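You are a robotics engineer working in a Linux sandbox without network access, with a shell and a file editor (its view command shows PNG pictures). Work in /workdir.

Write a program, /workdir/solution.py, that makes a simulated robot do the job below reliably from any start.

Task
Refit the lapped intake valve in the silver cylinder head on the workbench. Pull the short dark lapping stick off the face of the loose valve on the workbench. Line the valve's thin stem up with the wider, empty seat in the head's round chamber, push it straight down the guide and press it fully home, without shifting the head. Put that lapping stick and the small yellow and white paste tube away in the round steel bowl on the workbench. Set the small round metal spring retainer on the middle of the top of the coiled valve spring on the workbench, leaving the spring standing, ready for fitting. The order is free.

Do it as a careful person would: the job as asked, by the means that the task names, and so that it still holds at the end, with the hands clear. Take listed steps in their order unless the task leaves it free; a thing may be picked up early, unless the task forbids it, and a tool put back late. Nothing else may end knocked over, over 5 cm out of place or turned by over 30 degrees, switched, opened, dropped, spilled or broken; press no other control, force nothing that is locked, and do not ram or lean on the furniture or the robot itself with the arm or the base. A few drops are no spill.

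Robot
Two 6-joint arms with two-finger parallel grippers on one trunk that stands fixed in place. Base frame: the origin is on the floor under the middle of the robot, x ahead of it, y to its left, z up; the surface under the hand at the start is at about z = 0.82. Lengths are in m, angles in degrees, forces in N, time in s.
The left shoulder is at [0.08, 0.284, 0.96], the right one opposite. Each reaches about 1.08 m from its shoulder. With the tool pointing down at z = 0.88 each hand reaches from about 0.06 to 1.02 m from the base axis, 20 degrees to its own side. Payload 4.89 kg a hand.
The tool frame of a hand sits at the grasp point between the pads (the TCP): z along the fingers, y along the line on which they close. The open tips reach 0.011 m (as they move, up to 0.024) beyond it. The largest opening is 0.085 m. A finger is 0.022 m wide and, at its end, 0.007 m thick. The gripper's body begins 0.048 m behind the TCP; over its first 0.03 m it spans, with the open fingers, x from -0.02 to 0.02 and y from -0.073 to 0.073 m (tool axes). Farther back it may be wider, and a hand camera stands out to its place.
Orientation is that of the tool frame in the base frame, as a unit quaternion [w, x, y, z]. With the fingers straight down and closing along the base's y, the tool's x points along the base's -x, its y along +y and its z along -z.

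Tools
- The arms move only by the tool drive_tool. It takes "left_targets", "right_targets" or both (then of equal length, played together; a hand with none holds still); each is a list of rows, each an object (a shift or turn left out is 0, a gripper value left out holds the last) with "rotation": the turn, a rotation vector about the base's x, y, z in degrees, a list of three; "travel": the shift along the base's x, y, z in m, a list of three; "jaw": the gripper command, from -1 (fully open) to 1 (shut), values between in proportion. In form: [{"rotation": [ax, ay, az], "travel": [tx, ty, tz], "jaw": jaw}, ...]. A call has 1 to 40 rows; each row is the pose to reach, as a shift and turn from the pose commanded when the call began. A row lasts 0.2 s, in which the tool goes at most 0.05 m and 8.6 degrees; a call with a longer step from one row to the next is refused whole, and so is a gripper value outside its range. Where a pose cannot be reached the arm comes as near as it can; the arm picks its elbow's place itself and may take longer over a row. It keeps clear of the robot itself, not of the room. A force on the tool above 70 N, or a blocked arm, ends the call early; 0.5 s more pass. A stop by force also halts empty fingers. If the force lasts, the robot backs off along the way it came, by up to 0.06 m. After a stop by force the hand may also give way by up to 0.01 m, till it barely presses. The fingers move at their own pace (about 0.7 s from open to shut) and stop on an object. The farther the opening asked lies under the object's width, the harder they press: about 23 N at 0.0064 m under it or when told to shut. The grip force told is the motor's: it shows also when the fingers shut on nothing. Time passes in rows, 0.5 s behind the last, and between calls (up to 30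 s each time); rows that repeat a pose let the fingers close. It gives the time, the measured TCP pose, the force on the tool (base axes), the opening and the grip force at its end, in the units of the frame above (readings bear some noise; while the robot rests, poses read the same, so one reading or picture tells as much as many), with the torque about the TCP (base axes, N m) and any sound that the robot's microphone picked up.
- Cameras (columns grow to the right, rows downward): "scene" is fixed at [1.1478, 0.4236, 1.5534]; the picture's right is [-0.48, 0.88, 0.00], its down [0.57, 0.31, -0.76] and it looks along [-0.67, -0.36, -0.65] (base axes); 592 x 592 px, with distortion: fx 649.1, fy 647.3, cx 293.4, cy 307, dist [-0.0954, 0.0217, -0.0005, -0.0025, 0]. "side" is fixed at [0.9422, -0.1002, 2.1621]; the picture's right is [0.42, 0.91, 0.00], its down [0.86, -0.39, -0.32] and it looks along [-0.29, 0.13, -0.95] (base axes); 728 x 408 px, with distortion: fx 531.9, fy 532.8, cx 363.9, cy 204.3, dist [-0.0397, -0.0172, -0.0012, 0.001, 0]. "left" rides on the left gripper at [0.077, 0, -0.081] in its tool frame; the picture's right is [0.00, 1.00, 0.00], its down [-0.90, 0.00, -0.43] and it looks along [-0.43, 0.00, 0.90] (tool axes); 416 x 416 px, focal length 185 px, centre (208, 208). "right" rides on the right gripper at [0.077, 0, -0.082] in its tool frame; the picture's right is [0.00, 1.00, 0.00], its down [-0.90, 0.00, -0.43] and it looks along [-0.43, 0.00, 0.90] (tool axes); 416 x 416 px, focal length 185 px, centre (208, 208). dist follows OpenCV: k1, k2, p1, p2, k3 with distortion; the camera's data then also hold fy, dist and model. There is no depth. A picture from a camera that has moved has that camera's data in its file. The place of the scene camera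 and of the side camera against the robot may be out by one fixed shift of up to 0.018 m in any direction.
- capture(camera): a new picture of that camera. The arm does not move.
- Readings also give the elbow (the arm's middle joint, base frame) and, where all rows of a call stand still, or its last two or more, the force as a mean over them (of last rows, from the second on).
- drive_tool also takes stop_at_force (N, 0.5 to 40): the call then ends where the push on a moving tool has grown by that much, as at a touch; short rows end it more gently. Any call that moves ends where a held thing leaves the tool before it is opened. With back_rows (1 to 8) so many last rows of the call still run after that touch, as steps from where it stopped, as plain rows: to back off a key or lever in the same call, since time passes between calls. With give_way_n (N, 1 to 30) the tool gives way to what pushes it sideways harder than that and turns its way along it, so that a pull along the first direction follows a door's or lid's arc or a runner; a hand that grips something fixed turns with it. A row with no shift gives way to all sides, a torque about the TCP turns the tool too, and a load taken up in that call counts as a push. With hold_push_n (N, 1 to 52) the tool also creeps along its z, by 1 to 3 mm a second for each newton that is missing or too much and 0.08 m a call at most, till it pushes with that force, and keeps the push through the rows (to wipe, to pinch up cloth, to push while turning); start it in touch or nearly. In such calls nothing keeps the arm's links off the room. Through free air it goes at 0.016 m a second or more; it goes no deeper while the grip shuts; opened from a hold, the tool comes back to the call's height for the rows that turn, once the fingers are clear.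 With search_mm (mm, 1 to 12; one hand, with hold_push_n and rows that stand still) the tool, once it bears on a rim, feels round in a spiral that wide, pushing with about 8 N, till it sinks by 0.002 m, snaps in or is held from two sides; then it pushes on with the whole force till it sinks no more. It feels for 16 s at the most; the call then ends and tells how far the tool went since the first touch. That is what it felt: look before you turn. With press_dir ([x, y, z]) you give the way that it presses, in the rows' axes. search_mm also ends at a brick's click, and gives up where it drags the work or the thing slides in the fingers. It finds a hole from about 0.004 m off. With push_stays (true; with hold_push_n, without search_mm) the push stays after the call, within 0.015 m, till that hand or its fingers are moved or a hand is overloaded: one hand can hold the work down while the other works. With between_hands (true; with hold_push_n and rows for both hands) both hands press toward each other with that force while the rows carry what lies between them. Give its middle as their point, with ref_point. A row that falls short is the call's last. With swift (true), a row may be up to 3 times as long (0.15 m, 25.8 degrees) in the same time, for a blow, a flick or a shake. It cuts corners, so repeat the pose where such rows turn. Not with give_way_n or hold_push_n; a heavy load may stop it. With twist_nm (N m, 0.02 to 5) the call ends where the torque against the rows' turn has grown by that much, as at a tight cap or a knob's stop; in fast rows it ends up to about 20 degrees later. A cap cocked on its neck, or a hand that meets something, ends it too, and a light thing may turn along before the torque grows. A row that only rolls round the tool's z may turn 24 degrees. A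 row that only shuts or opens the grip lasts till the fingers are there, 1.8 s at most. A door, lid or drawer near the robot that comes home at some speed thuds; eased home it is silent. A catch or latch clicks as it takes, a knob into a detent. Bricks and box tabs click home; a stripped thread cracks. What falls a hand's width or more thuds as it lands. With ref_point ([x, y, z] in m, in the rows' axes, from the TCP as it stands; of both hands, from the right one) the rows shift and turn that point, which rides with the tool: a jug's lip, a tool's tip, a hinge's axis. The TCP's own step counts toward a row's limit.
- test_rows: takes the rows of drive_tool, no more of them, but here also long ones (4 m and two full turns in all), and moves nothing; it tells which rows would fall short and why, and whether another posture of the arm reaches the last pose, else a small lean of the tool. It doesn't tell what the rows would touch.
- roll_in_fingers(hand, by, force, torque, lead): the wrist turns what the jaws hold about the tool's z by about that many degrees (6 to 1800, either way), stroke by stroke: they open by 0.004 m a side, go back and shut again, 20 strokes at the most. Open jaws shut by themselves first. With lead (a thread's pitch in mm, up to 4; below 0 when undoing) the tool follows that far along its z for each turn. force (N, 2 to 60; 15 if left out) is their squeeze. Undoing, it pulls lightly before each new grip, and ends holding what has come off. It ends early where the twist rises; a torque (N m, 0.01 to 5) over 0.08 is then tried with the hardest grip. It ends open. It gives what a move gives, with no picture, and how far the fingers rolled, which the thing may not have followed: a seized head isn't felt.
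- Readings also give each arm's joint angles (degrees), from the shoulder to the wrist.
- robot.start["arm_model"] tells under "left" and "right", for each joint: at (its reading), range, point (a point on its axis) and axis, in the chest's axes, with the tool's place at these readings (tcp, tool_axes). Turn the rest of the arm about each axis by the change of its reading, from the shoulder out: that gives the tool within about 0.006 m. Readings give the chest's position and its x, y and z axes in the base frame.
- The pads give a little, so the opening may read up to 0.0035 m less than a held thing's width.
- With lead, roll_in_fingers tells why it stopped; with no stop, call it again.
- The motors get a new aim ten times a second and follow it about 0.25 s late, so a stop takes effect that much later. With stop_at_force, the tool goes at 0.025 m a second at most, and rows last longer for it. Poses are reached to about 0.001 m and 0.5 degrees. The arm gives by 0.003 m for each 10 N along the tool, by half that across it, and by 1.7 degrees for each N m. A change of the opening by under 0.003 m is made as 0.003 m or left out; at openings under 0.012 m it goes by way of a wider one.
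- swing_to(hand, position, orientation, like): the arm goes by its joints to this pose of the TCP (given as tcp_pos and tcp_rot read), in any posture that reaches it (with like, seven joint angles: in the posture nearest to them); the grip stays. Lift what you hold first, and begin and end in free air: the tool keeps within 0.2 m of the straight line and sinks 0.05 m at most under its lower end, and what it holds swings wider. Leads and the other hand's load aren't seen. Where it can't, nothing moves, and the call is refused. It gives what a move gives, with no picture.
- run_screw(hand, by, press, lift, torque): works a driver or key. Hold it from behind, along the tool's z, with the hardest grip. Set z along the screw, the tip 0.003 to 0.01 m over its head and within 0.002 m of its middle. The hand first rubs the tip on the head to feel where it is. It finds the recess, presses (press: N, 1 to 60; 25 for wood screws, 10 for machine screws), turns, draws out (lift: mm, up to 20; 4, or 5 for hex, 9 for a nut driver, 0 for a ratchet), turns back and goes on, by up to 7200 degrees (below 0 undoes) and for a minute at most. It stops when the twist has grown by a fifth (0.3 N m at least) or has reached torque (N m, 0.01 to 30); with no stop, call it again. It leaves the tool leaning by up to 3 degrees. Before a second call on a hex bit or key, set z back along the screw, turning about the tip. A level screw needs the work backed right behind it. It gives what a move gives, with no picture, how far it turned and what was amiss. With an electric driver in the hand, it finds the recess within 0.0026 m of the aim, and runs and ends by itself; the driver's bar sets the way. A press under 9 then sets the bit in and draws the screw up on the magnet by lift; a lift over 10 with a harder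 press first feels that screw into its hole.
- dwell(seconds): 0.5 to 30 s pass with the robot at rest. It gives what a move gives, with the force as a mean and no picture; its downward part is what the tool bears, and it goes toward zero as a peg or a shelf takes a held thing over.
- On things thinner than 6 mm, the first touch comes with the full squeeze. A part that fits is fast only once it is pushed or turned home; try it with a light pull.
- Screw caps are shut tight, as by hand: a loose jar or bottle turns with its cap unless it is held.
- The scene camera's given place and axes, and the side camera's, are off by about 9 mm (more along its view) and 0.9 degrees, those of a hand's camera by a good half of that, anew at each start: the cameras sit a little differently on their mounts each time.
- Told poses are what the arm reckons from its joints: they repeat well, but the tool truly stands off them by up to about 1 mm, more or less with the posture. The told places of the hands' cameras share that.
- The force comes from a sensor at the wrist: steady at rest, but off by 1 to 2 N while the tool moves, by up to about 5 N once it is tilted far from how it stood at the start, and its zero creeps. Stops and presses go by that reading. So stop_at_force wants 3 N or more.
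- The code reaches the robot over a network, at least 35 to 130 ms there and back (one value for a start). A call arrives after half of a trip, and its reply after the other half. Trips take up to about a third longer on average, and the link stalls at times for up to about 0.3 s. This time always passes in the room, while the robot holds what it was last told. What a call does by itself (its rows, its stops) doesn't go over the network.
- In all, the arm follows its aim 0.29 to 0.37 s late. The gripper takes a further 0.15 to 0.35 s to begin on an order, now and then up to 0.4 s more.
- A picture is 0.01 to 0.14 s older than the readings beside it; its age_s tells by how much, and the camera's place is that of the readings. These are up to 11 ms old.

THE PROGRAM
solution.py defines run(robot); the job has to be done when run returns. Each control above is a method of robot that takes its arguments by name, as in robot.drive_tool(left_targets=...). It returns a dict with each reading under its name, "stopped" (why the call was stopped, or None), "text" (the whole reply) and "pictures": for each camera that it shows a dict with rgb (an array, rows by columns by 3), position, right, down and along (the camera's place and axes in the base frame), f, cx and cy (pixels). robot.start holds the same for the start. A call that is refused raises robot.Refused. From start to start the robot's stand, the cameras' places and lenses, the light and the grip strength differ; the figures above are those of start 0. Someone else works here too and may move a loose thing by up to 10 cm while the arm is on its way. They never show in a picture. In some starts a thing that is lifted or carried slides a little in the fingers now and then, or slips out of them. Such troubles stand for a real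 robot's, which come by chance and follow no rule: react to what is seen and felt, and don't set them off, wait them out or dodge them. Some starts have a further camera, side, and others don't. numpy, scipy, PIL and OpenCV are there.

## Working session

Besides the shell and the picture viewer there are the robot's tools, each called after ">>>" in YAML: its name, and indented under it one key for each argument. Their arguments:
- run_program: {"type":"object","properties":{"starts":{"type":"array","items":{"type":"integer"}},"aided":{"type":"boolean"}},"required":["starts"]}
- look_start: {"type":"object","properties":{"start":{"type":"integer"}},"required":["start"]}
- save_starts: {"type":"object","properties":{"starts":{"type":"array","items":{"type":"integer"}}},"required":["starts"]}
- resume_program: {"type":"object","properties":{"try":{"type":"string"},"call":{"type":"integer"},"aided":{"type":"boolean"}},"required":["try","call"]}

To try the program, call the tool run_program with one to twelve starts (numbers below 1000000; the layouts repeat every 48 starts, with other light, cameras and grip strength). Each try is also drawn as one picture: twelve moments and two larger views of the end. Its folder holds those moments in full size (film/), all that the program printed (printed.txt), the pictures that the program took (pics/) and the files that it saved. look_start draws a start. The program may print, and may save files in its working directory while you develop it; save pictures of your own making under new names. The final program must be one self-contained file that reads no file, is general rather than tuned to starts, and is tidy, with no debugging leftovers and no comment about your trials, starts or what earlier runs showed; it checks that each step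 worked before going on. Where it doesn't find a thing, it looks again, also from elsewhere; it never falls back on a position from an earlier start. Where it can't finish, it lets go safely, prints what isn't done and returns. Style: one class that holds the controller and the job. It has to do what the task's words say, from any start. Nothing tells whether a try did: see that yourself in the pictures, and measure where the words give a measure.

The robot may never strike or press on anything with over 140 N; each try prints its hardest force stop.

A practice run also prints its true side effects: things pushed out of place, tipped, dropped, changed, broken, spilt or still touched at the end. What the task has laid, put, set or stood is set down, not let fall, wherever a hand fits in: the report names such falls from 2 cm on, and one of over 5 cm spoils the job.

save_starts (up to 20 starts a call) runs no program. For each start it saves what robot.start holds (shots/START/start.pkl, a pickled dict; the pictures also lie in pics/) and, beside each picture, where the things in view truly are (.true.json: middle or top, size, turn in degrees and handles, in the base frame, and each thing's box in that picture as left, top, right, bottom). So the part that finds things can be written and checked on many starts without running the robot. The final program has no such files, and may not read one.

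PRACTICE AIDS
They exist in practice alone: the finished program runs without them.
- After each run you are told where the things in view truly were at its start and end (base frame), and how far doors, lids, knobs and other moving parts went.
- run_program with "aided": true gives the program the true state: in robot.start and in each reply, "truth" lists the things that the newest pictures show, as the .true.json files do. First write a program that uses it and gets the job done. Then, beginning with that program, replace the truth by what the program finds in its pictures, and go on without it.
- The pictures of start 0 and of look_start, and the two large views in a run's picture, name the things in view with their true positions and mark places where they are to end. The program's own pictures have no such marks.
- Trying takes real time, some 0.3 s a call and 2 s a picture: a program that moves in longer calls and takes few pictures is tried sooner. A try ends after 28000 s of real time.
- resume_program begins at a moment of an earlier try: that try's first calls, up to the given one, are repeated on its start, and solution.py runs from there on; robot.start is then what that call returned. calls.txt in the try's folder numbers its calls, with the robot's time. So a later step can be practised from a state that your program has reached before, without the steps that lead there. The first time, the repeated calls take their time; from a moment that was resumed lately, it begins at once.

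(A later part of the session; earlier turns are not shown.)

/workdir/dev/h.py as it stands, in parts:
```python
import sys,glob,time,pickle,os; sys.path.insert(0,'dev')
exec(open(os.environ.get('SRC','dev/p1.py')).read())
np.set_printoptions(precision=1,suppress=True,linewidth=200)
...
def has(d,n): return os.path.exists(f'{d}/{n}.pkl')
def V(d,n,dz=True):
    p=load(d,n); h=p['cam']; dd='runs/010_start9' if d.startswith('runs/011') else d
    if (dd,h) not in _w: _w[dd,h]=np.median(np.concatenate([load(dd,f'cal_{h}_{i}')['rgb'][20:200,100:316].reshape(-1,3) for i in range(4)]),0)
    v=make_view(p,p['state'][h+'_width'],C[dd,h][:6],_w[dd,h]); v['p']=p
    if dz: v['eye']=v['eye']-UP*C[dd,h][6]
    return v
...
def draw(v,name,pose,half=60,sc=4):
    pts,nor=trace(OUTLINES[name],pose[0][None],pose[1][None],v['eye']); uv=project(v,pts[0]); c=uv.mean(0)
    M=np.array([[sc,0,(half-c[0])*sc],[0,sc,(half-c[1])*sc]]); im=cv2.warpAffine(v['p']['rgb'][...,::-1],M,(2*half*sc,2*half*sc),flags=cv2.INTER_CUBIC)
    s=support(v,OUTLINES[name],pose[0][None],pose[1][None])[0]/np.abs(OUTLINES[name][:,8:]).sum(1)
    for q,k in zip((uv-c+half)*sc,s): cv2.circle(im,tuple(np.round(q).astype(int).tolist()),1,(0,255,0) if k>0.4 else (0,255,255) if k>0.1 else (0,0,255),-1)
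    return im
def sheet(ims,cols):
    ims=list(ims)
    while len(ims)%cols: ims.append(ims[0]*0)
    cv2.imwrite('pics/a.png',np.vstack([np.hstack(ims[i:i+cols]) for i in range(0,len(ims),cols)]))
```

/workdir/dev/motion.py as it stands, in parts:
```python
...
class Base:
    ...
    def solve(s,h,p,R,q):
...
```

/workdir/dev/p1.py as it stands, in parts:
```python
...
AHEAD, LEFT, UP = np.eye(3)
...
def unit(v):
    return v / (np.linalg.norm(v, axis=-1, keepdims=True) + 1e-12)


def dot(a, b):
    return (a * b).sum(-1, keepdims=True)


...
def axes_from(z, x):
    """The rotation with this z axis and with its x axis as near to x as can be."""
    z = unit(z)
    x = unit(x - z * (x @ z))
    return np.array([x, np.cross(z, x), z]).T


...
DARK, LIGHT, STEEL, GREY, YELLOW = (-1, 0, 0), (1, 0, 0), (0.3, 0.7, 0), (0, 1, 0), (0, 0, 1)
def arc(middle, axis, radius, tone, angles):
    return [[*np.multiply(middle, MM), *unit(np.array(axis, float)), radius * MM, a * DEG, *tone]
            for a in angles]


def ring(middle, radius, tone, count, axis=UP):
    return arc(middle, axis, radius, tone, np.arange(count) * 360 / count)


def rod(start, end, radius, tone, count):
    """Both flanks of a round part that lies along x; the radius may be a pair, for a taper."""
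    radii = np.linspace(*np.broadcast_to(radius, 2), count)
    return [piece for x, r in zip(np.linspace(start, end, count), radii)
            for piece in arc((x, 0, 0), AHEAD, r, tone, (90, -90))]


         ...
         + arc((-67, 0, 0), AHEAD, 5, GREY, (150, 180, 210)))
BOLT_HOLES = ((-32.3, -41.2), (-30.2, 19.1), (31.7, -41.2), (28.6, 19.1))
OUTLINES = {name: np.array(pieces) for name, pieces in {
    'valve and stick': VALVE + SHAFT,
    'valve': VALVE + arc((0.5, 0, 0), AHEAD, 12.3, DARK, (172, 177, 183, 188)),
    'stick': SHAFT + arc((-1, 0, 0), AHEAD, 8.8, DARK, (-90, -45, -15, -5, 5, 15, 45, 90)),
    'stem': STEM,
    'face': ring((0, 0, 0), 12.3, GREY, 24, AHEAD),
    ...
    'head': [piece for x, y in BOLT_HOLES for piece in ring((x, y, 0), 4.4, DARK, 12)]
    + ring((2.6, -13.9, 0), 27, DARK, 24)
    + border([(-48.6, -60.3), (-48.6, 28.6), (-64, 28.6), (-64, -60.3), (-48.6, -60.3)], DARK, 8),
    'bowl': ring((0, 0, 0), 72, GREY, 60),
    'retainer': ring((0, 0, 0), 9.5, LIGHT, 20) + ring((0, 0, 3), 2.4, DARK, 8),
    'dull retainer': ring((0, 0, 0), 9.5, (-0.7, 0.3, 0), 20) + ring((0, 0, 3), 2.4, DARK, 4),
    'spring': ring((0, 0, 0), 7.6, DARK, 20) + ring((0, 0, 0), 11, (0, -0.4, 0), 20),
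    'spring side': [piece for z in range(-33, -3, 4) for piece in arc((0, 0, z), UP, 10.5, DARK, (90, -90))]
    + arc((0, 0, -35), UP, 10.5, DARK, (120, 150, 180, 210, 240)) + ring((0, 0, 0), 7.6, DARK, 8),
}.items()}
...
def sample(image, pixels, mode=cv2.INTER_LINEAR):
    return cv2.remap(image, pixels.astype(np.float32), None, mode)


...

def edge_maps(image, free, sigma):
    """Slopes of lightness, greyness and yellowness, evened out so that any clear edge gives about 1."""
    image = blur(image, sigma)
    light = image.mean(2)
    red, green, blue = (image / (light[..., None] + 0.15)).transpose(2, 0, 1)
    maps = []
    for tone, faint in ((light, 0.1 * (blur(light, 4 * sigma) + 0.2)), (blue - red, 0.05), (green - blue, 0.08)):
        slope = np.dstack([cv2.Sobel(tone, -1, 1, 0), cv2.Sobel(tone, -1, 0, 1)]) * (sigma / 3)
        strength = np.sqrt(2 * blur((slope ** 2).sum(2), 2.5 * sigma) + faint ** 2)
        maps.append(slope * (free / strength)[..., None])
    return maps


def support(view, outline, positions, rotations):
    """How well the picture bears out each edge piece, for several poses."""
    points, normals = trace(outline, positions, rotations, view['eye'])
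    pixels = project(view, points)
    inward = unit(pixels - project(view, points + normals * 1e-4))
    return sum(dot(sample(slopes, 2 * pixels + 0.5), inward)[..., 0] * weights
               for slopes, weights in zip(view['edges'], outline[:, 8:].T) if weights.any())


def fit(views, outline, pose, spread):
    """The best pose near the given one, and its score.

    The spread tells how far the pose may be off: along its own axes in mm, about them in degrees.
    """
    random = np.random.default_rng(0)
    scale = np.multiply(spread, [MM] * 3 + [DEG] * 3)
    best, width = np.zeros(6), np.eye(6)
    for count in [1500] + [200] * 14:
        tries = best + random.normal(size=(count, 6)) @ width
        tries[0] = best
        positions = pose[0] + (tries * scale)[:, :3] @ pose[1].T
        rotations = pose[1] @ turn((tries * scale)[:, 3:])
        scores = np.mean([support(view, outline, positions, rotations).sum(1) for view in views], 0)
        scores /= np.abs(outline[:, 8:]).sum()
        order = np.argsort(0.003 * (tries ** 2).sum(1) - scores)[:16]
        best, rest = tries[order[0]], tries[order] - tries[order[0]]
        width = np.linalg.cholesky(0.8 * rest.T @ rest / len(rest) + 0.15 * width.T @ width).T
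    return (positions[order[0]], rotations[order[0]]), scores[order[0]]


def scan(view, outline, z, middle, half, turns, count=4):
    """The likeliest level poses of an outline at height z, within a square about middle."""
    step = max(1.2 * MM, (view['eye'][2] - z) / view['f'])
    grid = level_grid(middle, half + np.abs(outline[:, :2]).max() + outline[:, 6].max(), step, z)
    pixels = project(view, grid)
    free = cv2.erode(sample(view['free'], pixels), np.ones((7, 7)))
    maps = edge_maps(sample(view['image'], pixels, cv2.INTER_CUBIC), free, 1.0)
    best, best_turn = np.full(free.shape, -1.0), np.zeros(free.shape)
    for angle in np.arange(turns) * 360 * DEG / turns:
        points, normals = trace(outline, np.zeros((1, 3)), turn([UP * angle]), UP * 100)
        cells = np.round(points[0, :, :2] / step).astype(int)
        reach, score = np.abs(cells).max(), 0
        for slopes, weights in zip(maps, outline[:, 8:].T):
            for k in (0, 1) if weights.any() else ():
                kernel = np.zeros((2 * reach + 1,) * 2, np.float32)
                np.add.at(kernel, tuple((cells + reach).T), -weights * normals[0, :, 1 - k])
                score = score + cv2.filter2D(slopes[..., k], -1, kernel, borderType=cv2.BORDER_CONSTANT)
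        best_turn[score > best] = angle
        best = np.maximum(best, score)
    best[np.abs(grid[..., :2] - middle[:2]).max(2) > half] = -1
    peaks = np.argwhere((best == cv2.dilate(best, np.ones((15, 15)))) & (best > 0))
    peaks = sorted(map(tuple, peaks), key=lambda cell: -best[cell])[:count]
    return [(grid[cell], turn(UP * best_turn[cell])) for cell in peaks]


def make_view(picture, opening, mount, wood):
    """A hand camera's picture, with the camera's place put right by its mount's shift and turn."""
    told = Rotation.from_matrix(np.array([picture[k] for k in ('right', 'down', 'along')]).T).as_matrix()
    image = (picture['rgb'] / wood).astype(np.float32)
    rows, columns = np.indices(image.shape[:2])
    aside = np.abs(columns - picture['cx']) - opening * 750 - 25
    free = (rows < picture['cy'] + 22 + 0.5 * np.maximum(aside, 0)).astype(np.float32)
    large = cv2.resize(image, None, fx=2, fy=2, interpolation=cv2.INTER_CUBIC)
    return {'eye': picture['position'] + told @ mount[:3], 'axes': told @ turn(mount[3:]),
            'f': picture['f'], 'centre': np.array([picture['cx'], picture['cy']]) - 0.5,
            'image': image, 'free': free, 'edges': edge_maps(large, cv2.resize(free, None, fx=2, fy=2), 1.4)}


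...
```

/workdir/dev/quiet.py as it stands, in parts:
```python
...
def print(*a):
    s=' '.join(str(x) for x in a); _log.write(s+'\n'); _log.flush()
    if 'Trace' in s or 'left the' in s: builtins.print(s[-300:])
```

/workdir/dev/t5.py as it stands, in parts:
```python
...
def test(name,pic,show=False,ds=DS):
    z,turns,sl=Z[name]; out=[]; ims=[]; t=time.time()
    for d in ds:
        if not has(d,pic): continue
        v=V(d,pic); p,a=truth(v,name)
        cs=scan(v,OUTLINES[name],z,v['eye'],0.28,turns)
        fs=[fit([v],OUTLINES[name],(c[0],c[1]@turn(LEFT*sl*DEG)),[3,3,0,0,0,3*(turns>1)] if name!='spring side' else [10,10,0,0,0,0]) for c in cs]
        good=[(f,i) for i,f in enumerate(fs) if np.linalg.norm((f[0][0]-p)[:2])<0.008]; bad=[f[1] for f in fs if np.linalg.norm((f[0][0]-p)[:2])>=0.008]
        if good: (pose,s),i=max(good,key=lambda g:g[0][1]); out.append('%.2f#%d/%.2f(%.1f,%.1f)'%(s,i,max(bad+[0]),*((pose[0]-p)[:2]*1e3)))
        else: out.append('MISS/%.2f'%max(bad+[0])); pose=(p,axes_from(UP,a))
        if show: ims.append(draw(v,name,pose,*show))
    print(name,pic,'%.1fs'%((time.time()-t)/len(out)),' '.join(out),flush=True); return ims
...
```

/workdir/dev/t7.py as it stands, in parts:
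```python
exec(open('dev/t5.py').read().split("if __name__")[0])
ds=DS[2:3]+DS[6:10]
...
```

```bash
cd /workdir && python3 - <<'E'
s=open('dev/p1.py').read()
s=s.replace("BOLT_HOLES = ((-32.3, -41.2), (-30.2, 19.1), (31.7, -41.2), (28.6, 19.1))","BOLT_HOLES = ((-31.9, -40.6), (-29.9, 19.4), (32.1, -40.6), (29.1, 19.4))")
s=s.replace("ring((2.6, -13.9, 0), 27, DARK, 24)","ring((3.2, -13.6, 0), 27, DARK, 24)")
s=s.replace("[(-48.6, -60.3), (-48.6, 28.6), (-64, 28.6), (-64, -60.3), (-48.6, -60.3)]","[(-48.1, -60), (-48.1, 29), (-63.5, 29), (-63.5, -60), (-48.1, -60)]")
s=s.replace("ring((0, 0, 0), 72, GREY, 60)","ring((0, 0, -3), 74, GREY, 60)")
s=s.replace("ring((0, 0, 0), 9.5, LIGHT, 20) + ring((0, 0, 3), 2.4, DARK, 8)","ring((0, 0, 0), 10.7, LIGHT, 20) + ring((0, 0, 4), 2.6, DARK, 10)")
s=s.replace("ring((0, 0, 0), 9.5, (-0.7, 0.3, 0), 20) + ring((0, 0, 3), 2.4, DARK, 4)","ring((0, 0, 0), 10.7, DARK, 20) + ring((0, 0, 4), 2.6, DARK, 4)")
s=s.replace("ring((0, 0, 0), 7.6, DARK, 20) + ring((0, 0, 0), 11, (0, -0.4, 0), 20)","ring((0, 0, 0), 7.2, DARK, 20) + ring((0, 0, 0), 10.4, (0.4, -0.2, 0), 20)")
s=s.replace("ring((0, 0, 0), 7.6, DARK, 8)","ring((0, 0, 0), 7.2, DARK, 8)")
s=s.replace("def edge_maps(image, free, sigma):","def edge_maps(image, sigma):").replace("maps.append(slope * (free / strength)[..., None])","maps.append(slope / strength[..., None])")
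s=s.replace("maps = edge_maps(sample(view['image'], pixels, cv2.INTER_CUBIC), free, 1.0)","maps = [slopes * free[..., None] for slopes in edge_maps(sample(view['image'], pixels, cv2.INTER_CUBIC), 1.0)]")
s=s.replace("edge_maps(large, cv2.resize(free, None, fx=2, fy=2), 1.4)","edge_maps(large, 1.4)")
s=s.replace("""    return sum(dot(sample(slopes, 2 * pixels + 0.5), inward)[..., 0] * weights
               for slopes, weights in zip(view['edges'], outline[:, 8:].T) if weights.any())""","""    return sample(view['free'], pixels) * sum(
        dot(sample(slopes, 2 * pixels + 0.5), inward)[..., 0] * weights
        for slopes, weights in zip(view['edges'], outline[:, 8:].T) if weights.any())""")
s=s.replace("def fit(views, outline, pose, spread):","def fit(sights, pose, spread):")
s=s.replace("""        scores = np.mean([support(view, outline, positions, rotations).sum(1) for view in views], 0)
        scores /= np.abs(outline[:, 8:]).sum()
""","""        scores = np.mean([support(view, outline, positions, rotations).sum(1) / np.abs(outline[:, 8:]).sum()
                          for view, outline in sights], 0)
""")
open('dev/p1.py','w').write(s)
s=open('dev/t5.py').read(); s=s.replace("fit([v],OUTLINES[name],(","fit([(v,OUTLINES[name])],("); open('dev/t5.py','w').write(s)
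E
cat >> dev/h.py <<'E'
def tool(v,h):
    s=v['p']['state']; return np.array(s[h+'_tcp_pos']),Rotation.from_quat(np.roll(s[h+'_tcp_rot'],-1)).as_matrix()
def inhand(v,h,own=False):
    p,R=tool(v,h); return dict(v,eye=(v['eye']-p)@R,axes=R.T@v['axes'],free=v['free']*0+1 if own else v['free'])
E
cat > dev/t9.py <<'E'
exec(open('dev/h.py').read())
ims=[]; np.set_printoptions(precision=1)
ang=lambda R:np.degrees(np.arcsin(R[[1,2],0]))
for d in DS:
    if not has(d,'head_top'): continue
    nom=(np.array([-0.028,0,0.014]),np.eye(3))
    v=inhand(V(d,'vee_near'),'left'); pose,s=fit([(v,OUTLINES['valve and stick'])],nom,[4,0,3,0,6,0]); ims.append(draw(v,'valve and stick',pose,120,1))
    print(d[5:],'vee',pose[0]*1e3,ang(pose[1]),'%.2f'%s,end=' | ')
    v1,v2=[inhand(V(d,n),'left') for n in('face_on','face_side')]; v3=inhand(V(d,'roll_l'),'left',True)
    tip=np.array(rod(43,65,2.3,STEEL,8)+2*arc((68,0,0),AHEAD,2,STEEL,(-30,0,30)))
    pose,s=fit([(v1,OUTLINES['face']),(v2,OUTLINES['face']),(v3,tip)],pose,[3,1,3,0,5,1]); print('face',pose[0]*1e3,ang(pose[1]),'%.2f'%s,end=' | ')
    ims.append(draw(v1,'face',pose,30,4)); ims.append(draw(v2,'face',pose,30,4))
    nom=(np.array([0,0,0.0175]),axes_from(AHEAD,UP)); A=[];B=[];zs=[]
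    for k in(0,-60,90):
        v=inhand(V(d,f'stem_{k}'),'right'); R=axes_from(v['eye']-nom[0],UP); R=axes_from(R[:,2]*[1,1,0],UP)
        pose,s=fit([(v,OUTLINES['stem'])],(nom[0],R),[3,2,0,0,0,4]); u=unit(np.cross(UP,v['eye']))
        A.append([*u[:2],1]); B.append([u@pose[0],u@(pose[0]+pose[1][:,0]*0.068)]); zs.append((round(pose[0][2]*1e3,1),round(float(s),2)))
    ims.append(draw(v,'stem',pose,60,2))
    X=np.linalg.solve(A,B).T*1e3; print('face',X[0],'tip',X[1],np.array(zs).ravel())
    print('     own',end=' ')
    for n in('stem_own_0','stem_own_-60','stem_own_90','carry0','head_top','head_hover'):
        v=inhand(V(d,n),'right',True)
        o=np.array(rod(32,65,2.3,GREY,8)+2*arc((68,0,0),AHEAD,2.2,GREY,(-30,0,30))+ring((0,0,0),12.3,GREY,24,AHEAD)); OUTLINES['o']=o
        pose,s=fit([(v,o)],nom,[1.5,.5,1.5,0,3,2]); print((pose[0]+pose[1][:,0]*0.068)*1e3,'%.2f'%s,end=' ')
        if n in('stem_own_90','head_top'): ims.append(draw(v,'o',pose,40,3))
    p,R=tool(v,'right'); T=v['p']['truth']['intake valve']; print('true mid',(T['centre']-p)@R*1e3,T['tilt'])
sheet(ims[:30],6)
E
python3 dev/t9.py
```

```text
009_start11 vee [-26.8   0.   14.7] [ 0.  -0.1] 0.60 | face [-28.1  -0.5  13.3] [ 0.6 -1. ] 0.60 | face [-0.4  0.  -2. ] tip [-0.4  0.   0.1] [17.2  0.9 17.1  1.  16.8  0.9]
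     own [ 0.5 -0.5 81.9] 0.79 [ 0.  -1.  83.2] 0.84 [-1.   0.  86.6] 0.90 [-1.2 -0.3 87.5] 0.82 [-1.2 -0.  86.6] 0.84 [ 5.4 -1.8 85.9] 0.52 true mid [-1.   0.3 52.1] 0
009_start2 vee [-27.4   0.   15. ] [ 0.  -0.8] 0.61 | face [-28.9  -0.4  15.4] [-0.2 -1.6] 0.74 | face [-0.4 -0.5 -1.1] tip [ 0.5  0.1 -0.1] [17.5  0.8 17.7  0.7 17.7  0.8]
     own [ 0.8 -0.2 83.8] 0.94 [ 1.2 -0.8 83.8] 0.90 [-0.9  0.2 89.3] 0.94 [-0.5 -0.3 89.8] 0.93 [-0.1 -0.1 89.9] 0.92 [-1.4  0.4 91.4] 0.71 true mid [ 0.3 -0.2 53. ] 1
010_start10 vee [-28.2   0.   14.8] [ 0.  -0.8] 0.59 | face [-28.3  -0.3  14.8] [-0.3 -3.6] 0.66 | face [-0.4  0.1 -1.2] tip [ 0.2  0.1 -0.5] [16.   0.9 16.4  0.8 15.6  0.9]
     own [-0.6 -0.6 84.2] 0.94 [-1.4 -0.4 85. ] 0.88 [-2.3  0.1 88.5] 0.99 [-1.5  0.2 89.3] 0.96 [-1.8  0.3 89.2] 0.92 [-0.9  0.7 89.4] 0.77 true mid [-0.3  0.6 51.7] 0
010_start4 vee [-27.8   0.   14.3] [ 0.  -0.7] 0.63 | face [-28.6   0.   16.1] [ 0.  -1.8] 0.81 | face [-2.3  0.2 -2. ] tip [ 0.1 -0.2 -0.7] [17.2  0.9 16.6  0.9 16.7  1. ]
     own [ 0.3 -1.1 83.3] 0.93 [-0.  -1.4 83.2] 0.94 [-1.2 -0.4 88.7] 0.95 [-1.  -0.4 90.6] 0.94 [-0.9 -0.6 91. ] 0.90 [ 1.3  0.  84.5] 0.56 true mid [-0.8  1.  51.2] 2
010_start6 vee [-26.7   0.   14.6] [ 0.  -0.6] 0.64 | face [-29.4  -0.5  14.3] [-0.2  0.8] 0.77 | face [-0.6 -0.1 -1.4] tip [ 0.2 -0.7 -0.6] [16.1  0.9 16.   0.8 16.3  0.9]
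     own [ 0.6 -1.1 82.1] 0.94 [-0.4 -1.5 83.6] 0.88 [-1.  -0.5 87.8] 0.94 [-0.9 -0.2 88.4] 0.95 [-0.6 -0.5 87.2] 0.89 [-1.3  0.1 90.9] 0.64 true mid [ 0.  -0.1 50.5] 1
010_start7 vee [-26.8   0.   13.5] [ 0.  -0.6] 0.67 | face [-28.5  -0.   13.7] [-1.   1.8] 0.82 | face [ 0.8 -0.  -2.2] tip [ 1.  -0.2 -1.1] [15.5  0.9 15.7  0.9 16.1  0.8]
     own [ 0.6 -0.3 82.6] 0.94 [ 0.4 -0.8 83.7] 0.86 [-1.2  0.6 87.6] 0.98 [-0.8  0.3 88.1] 0.99 [-0.1  0.8 87.5] 0.98 [-0.2  0.9 89.3] 0.73 true mid [ 1.4 -0.5 50.6] 0
010_start8 vee [-26.9   0.   16. ] [ 0.  -0.7] 0.60 | face [-29.3  -1.2  15.4] [0.6 1.9] 0.74 | face [-0.7 -0.4 -1.7] tip [-1.7 -0.1  0. ] [17.7  0.8 17.5  0.8 17.7  0.8]
     own [-0.8 -1.2 83.3] 0.84 [-1.8 -1.4 84.9] 0.84 [-2.2  0.1 89.8] 0.85 [-1.9 -0.4 90.3] 0.79 [-2.2 -0.5 89.6] 0.78 [-0.4  0.8 85.5] 0.50 true mid [-1.5  0.  51.6] 1
010_start9 vee [-26.4   0.   14.5] [ 0.  -0.1] 0.65 | face [-28.8  -0.9  14.4] [0.6 2.1] 0.83 | face [ 1.3  0.6 -1.9] tip [ 0.3  0.8 -0.5] [16.7  0.8 16.5  0.8 16.5  0.9]
     own [ 0.4 -0.8 84.4] 0.87 [ 0.2 -1.3 83.9] 0.84 [-0.7  0.3 88.3] 0.91 [-0.5  0.8 89.3] 0.90 [-0.   0.4 88.2] 0.89 [-0.7  1.3 89.9] 0.69 true mid [ 1.2  0.7 50.6] 1
```

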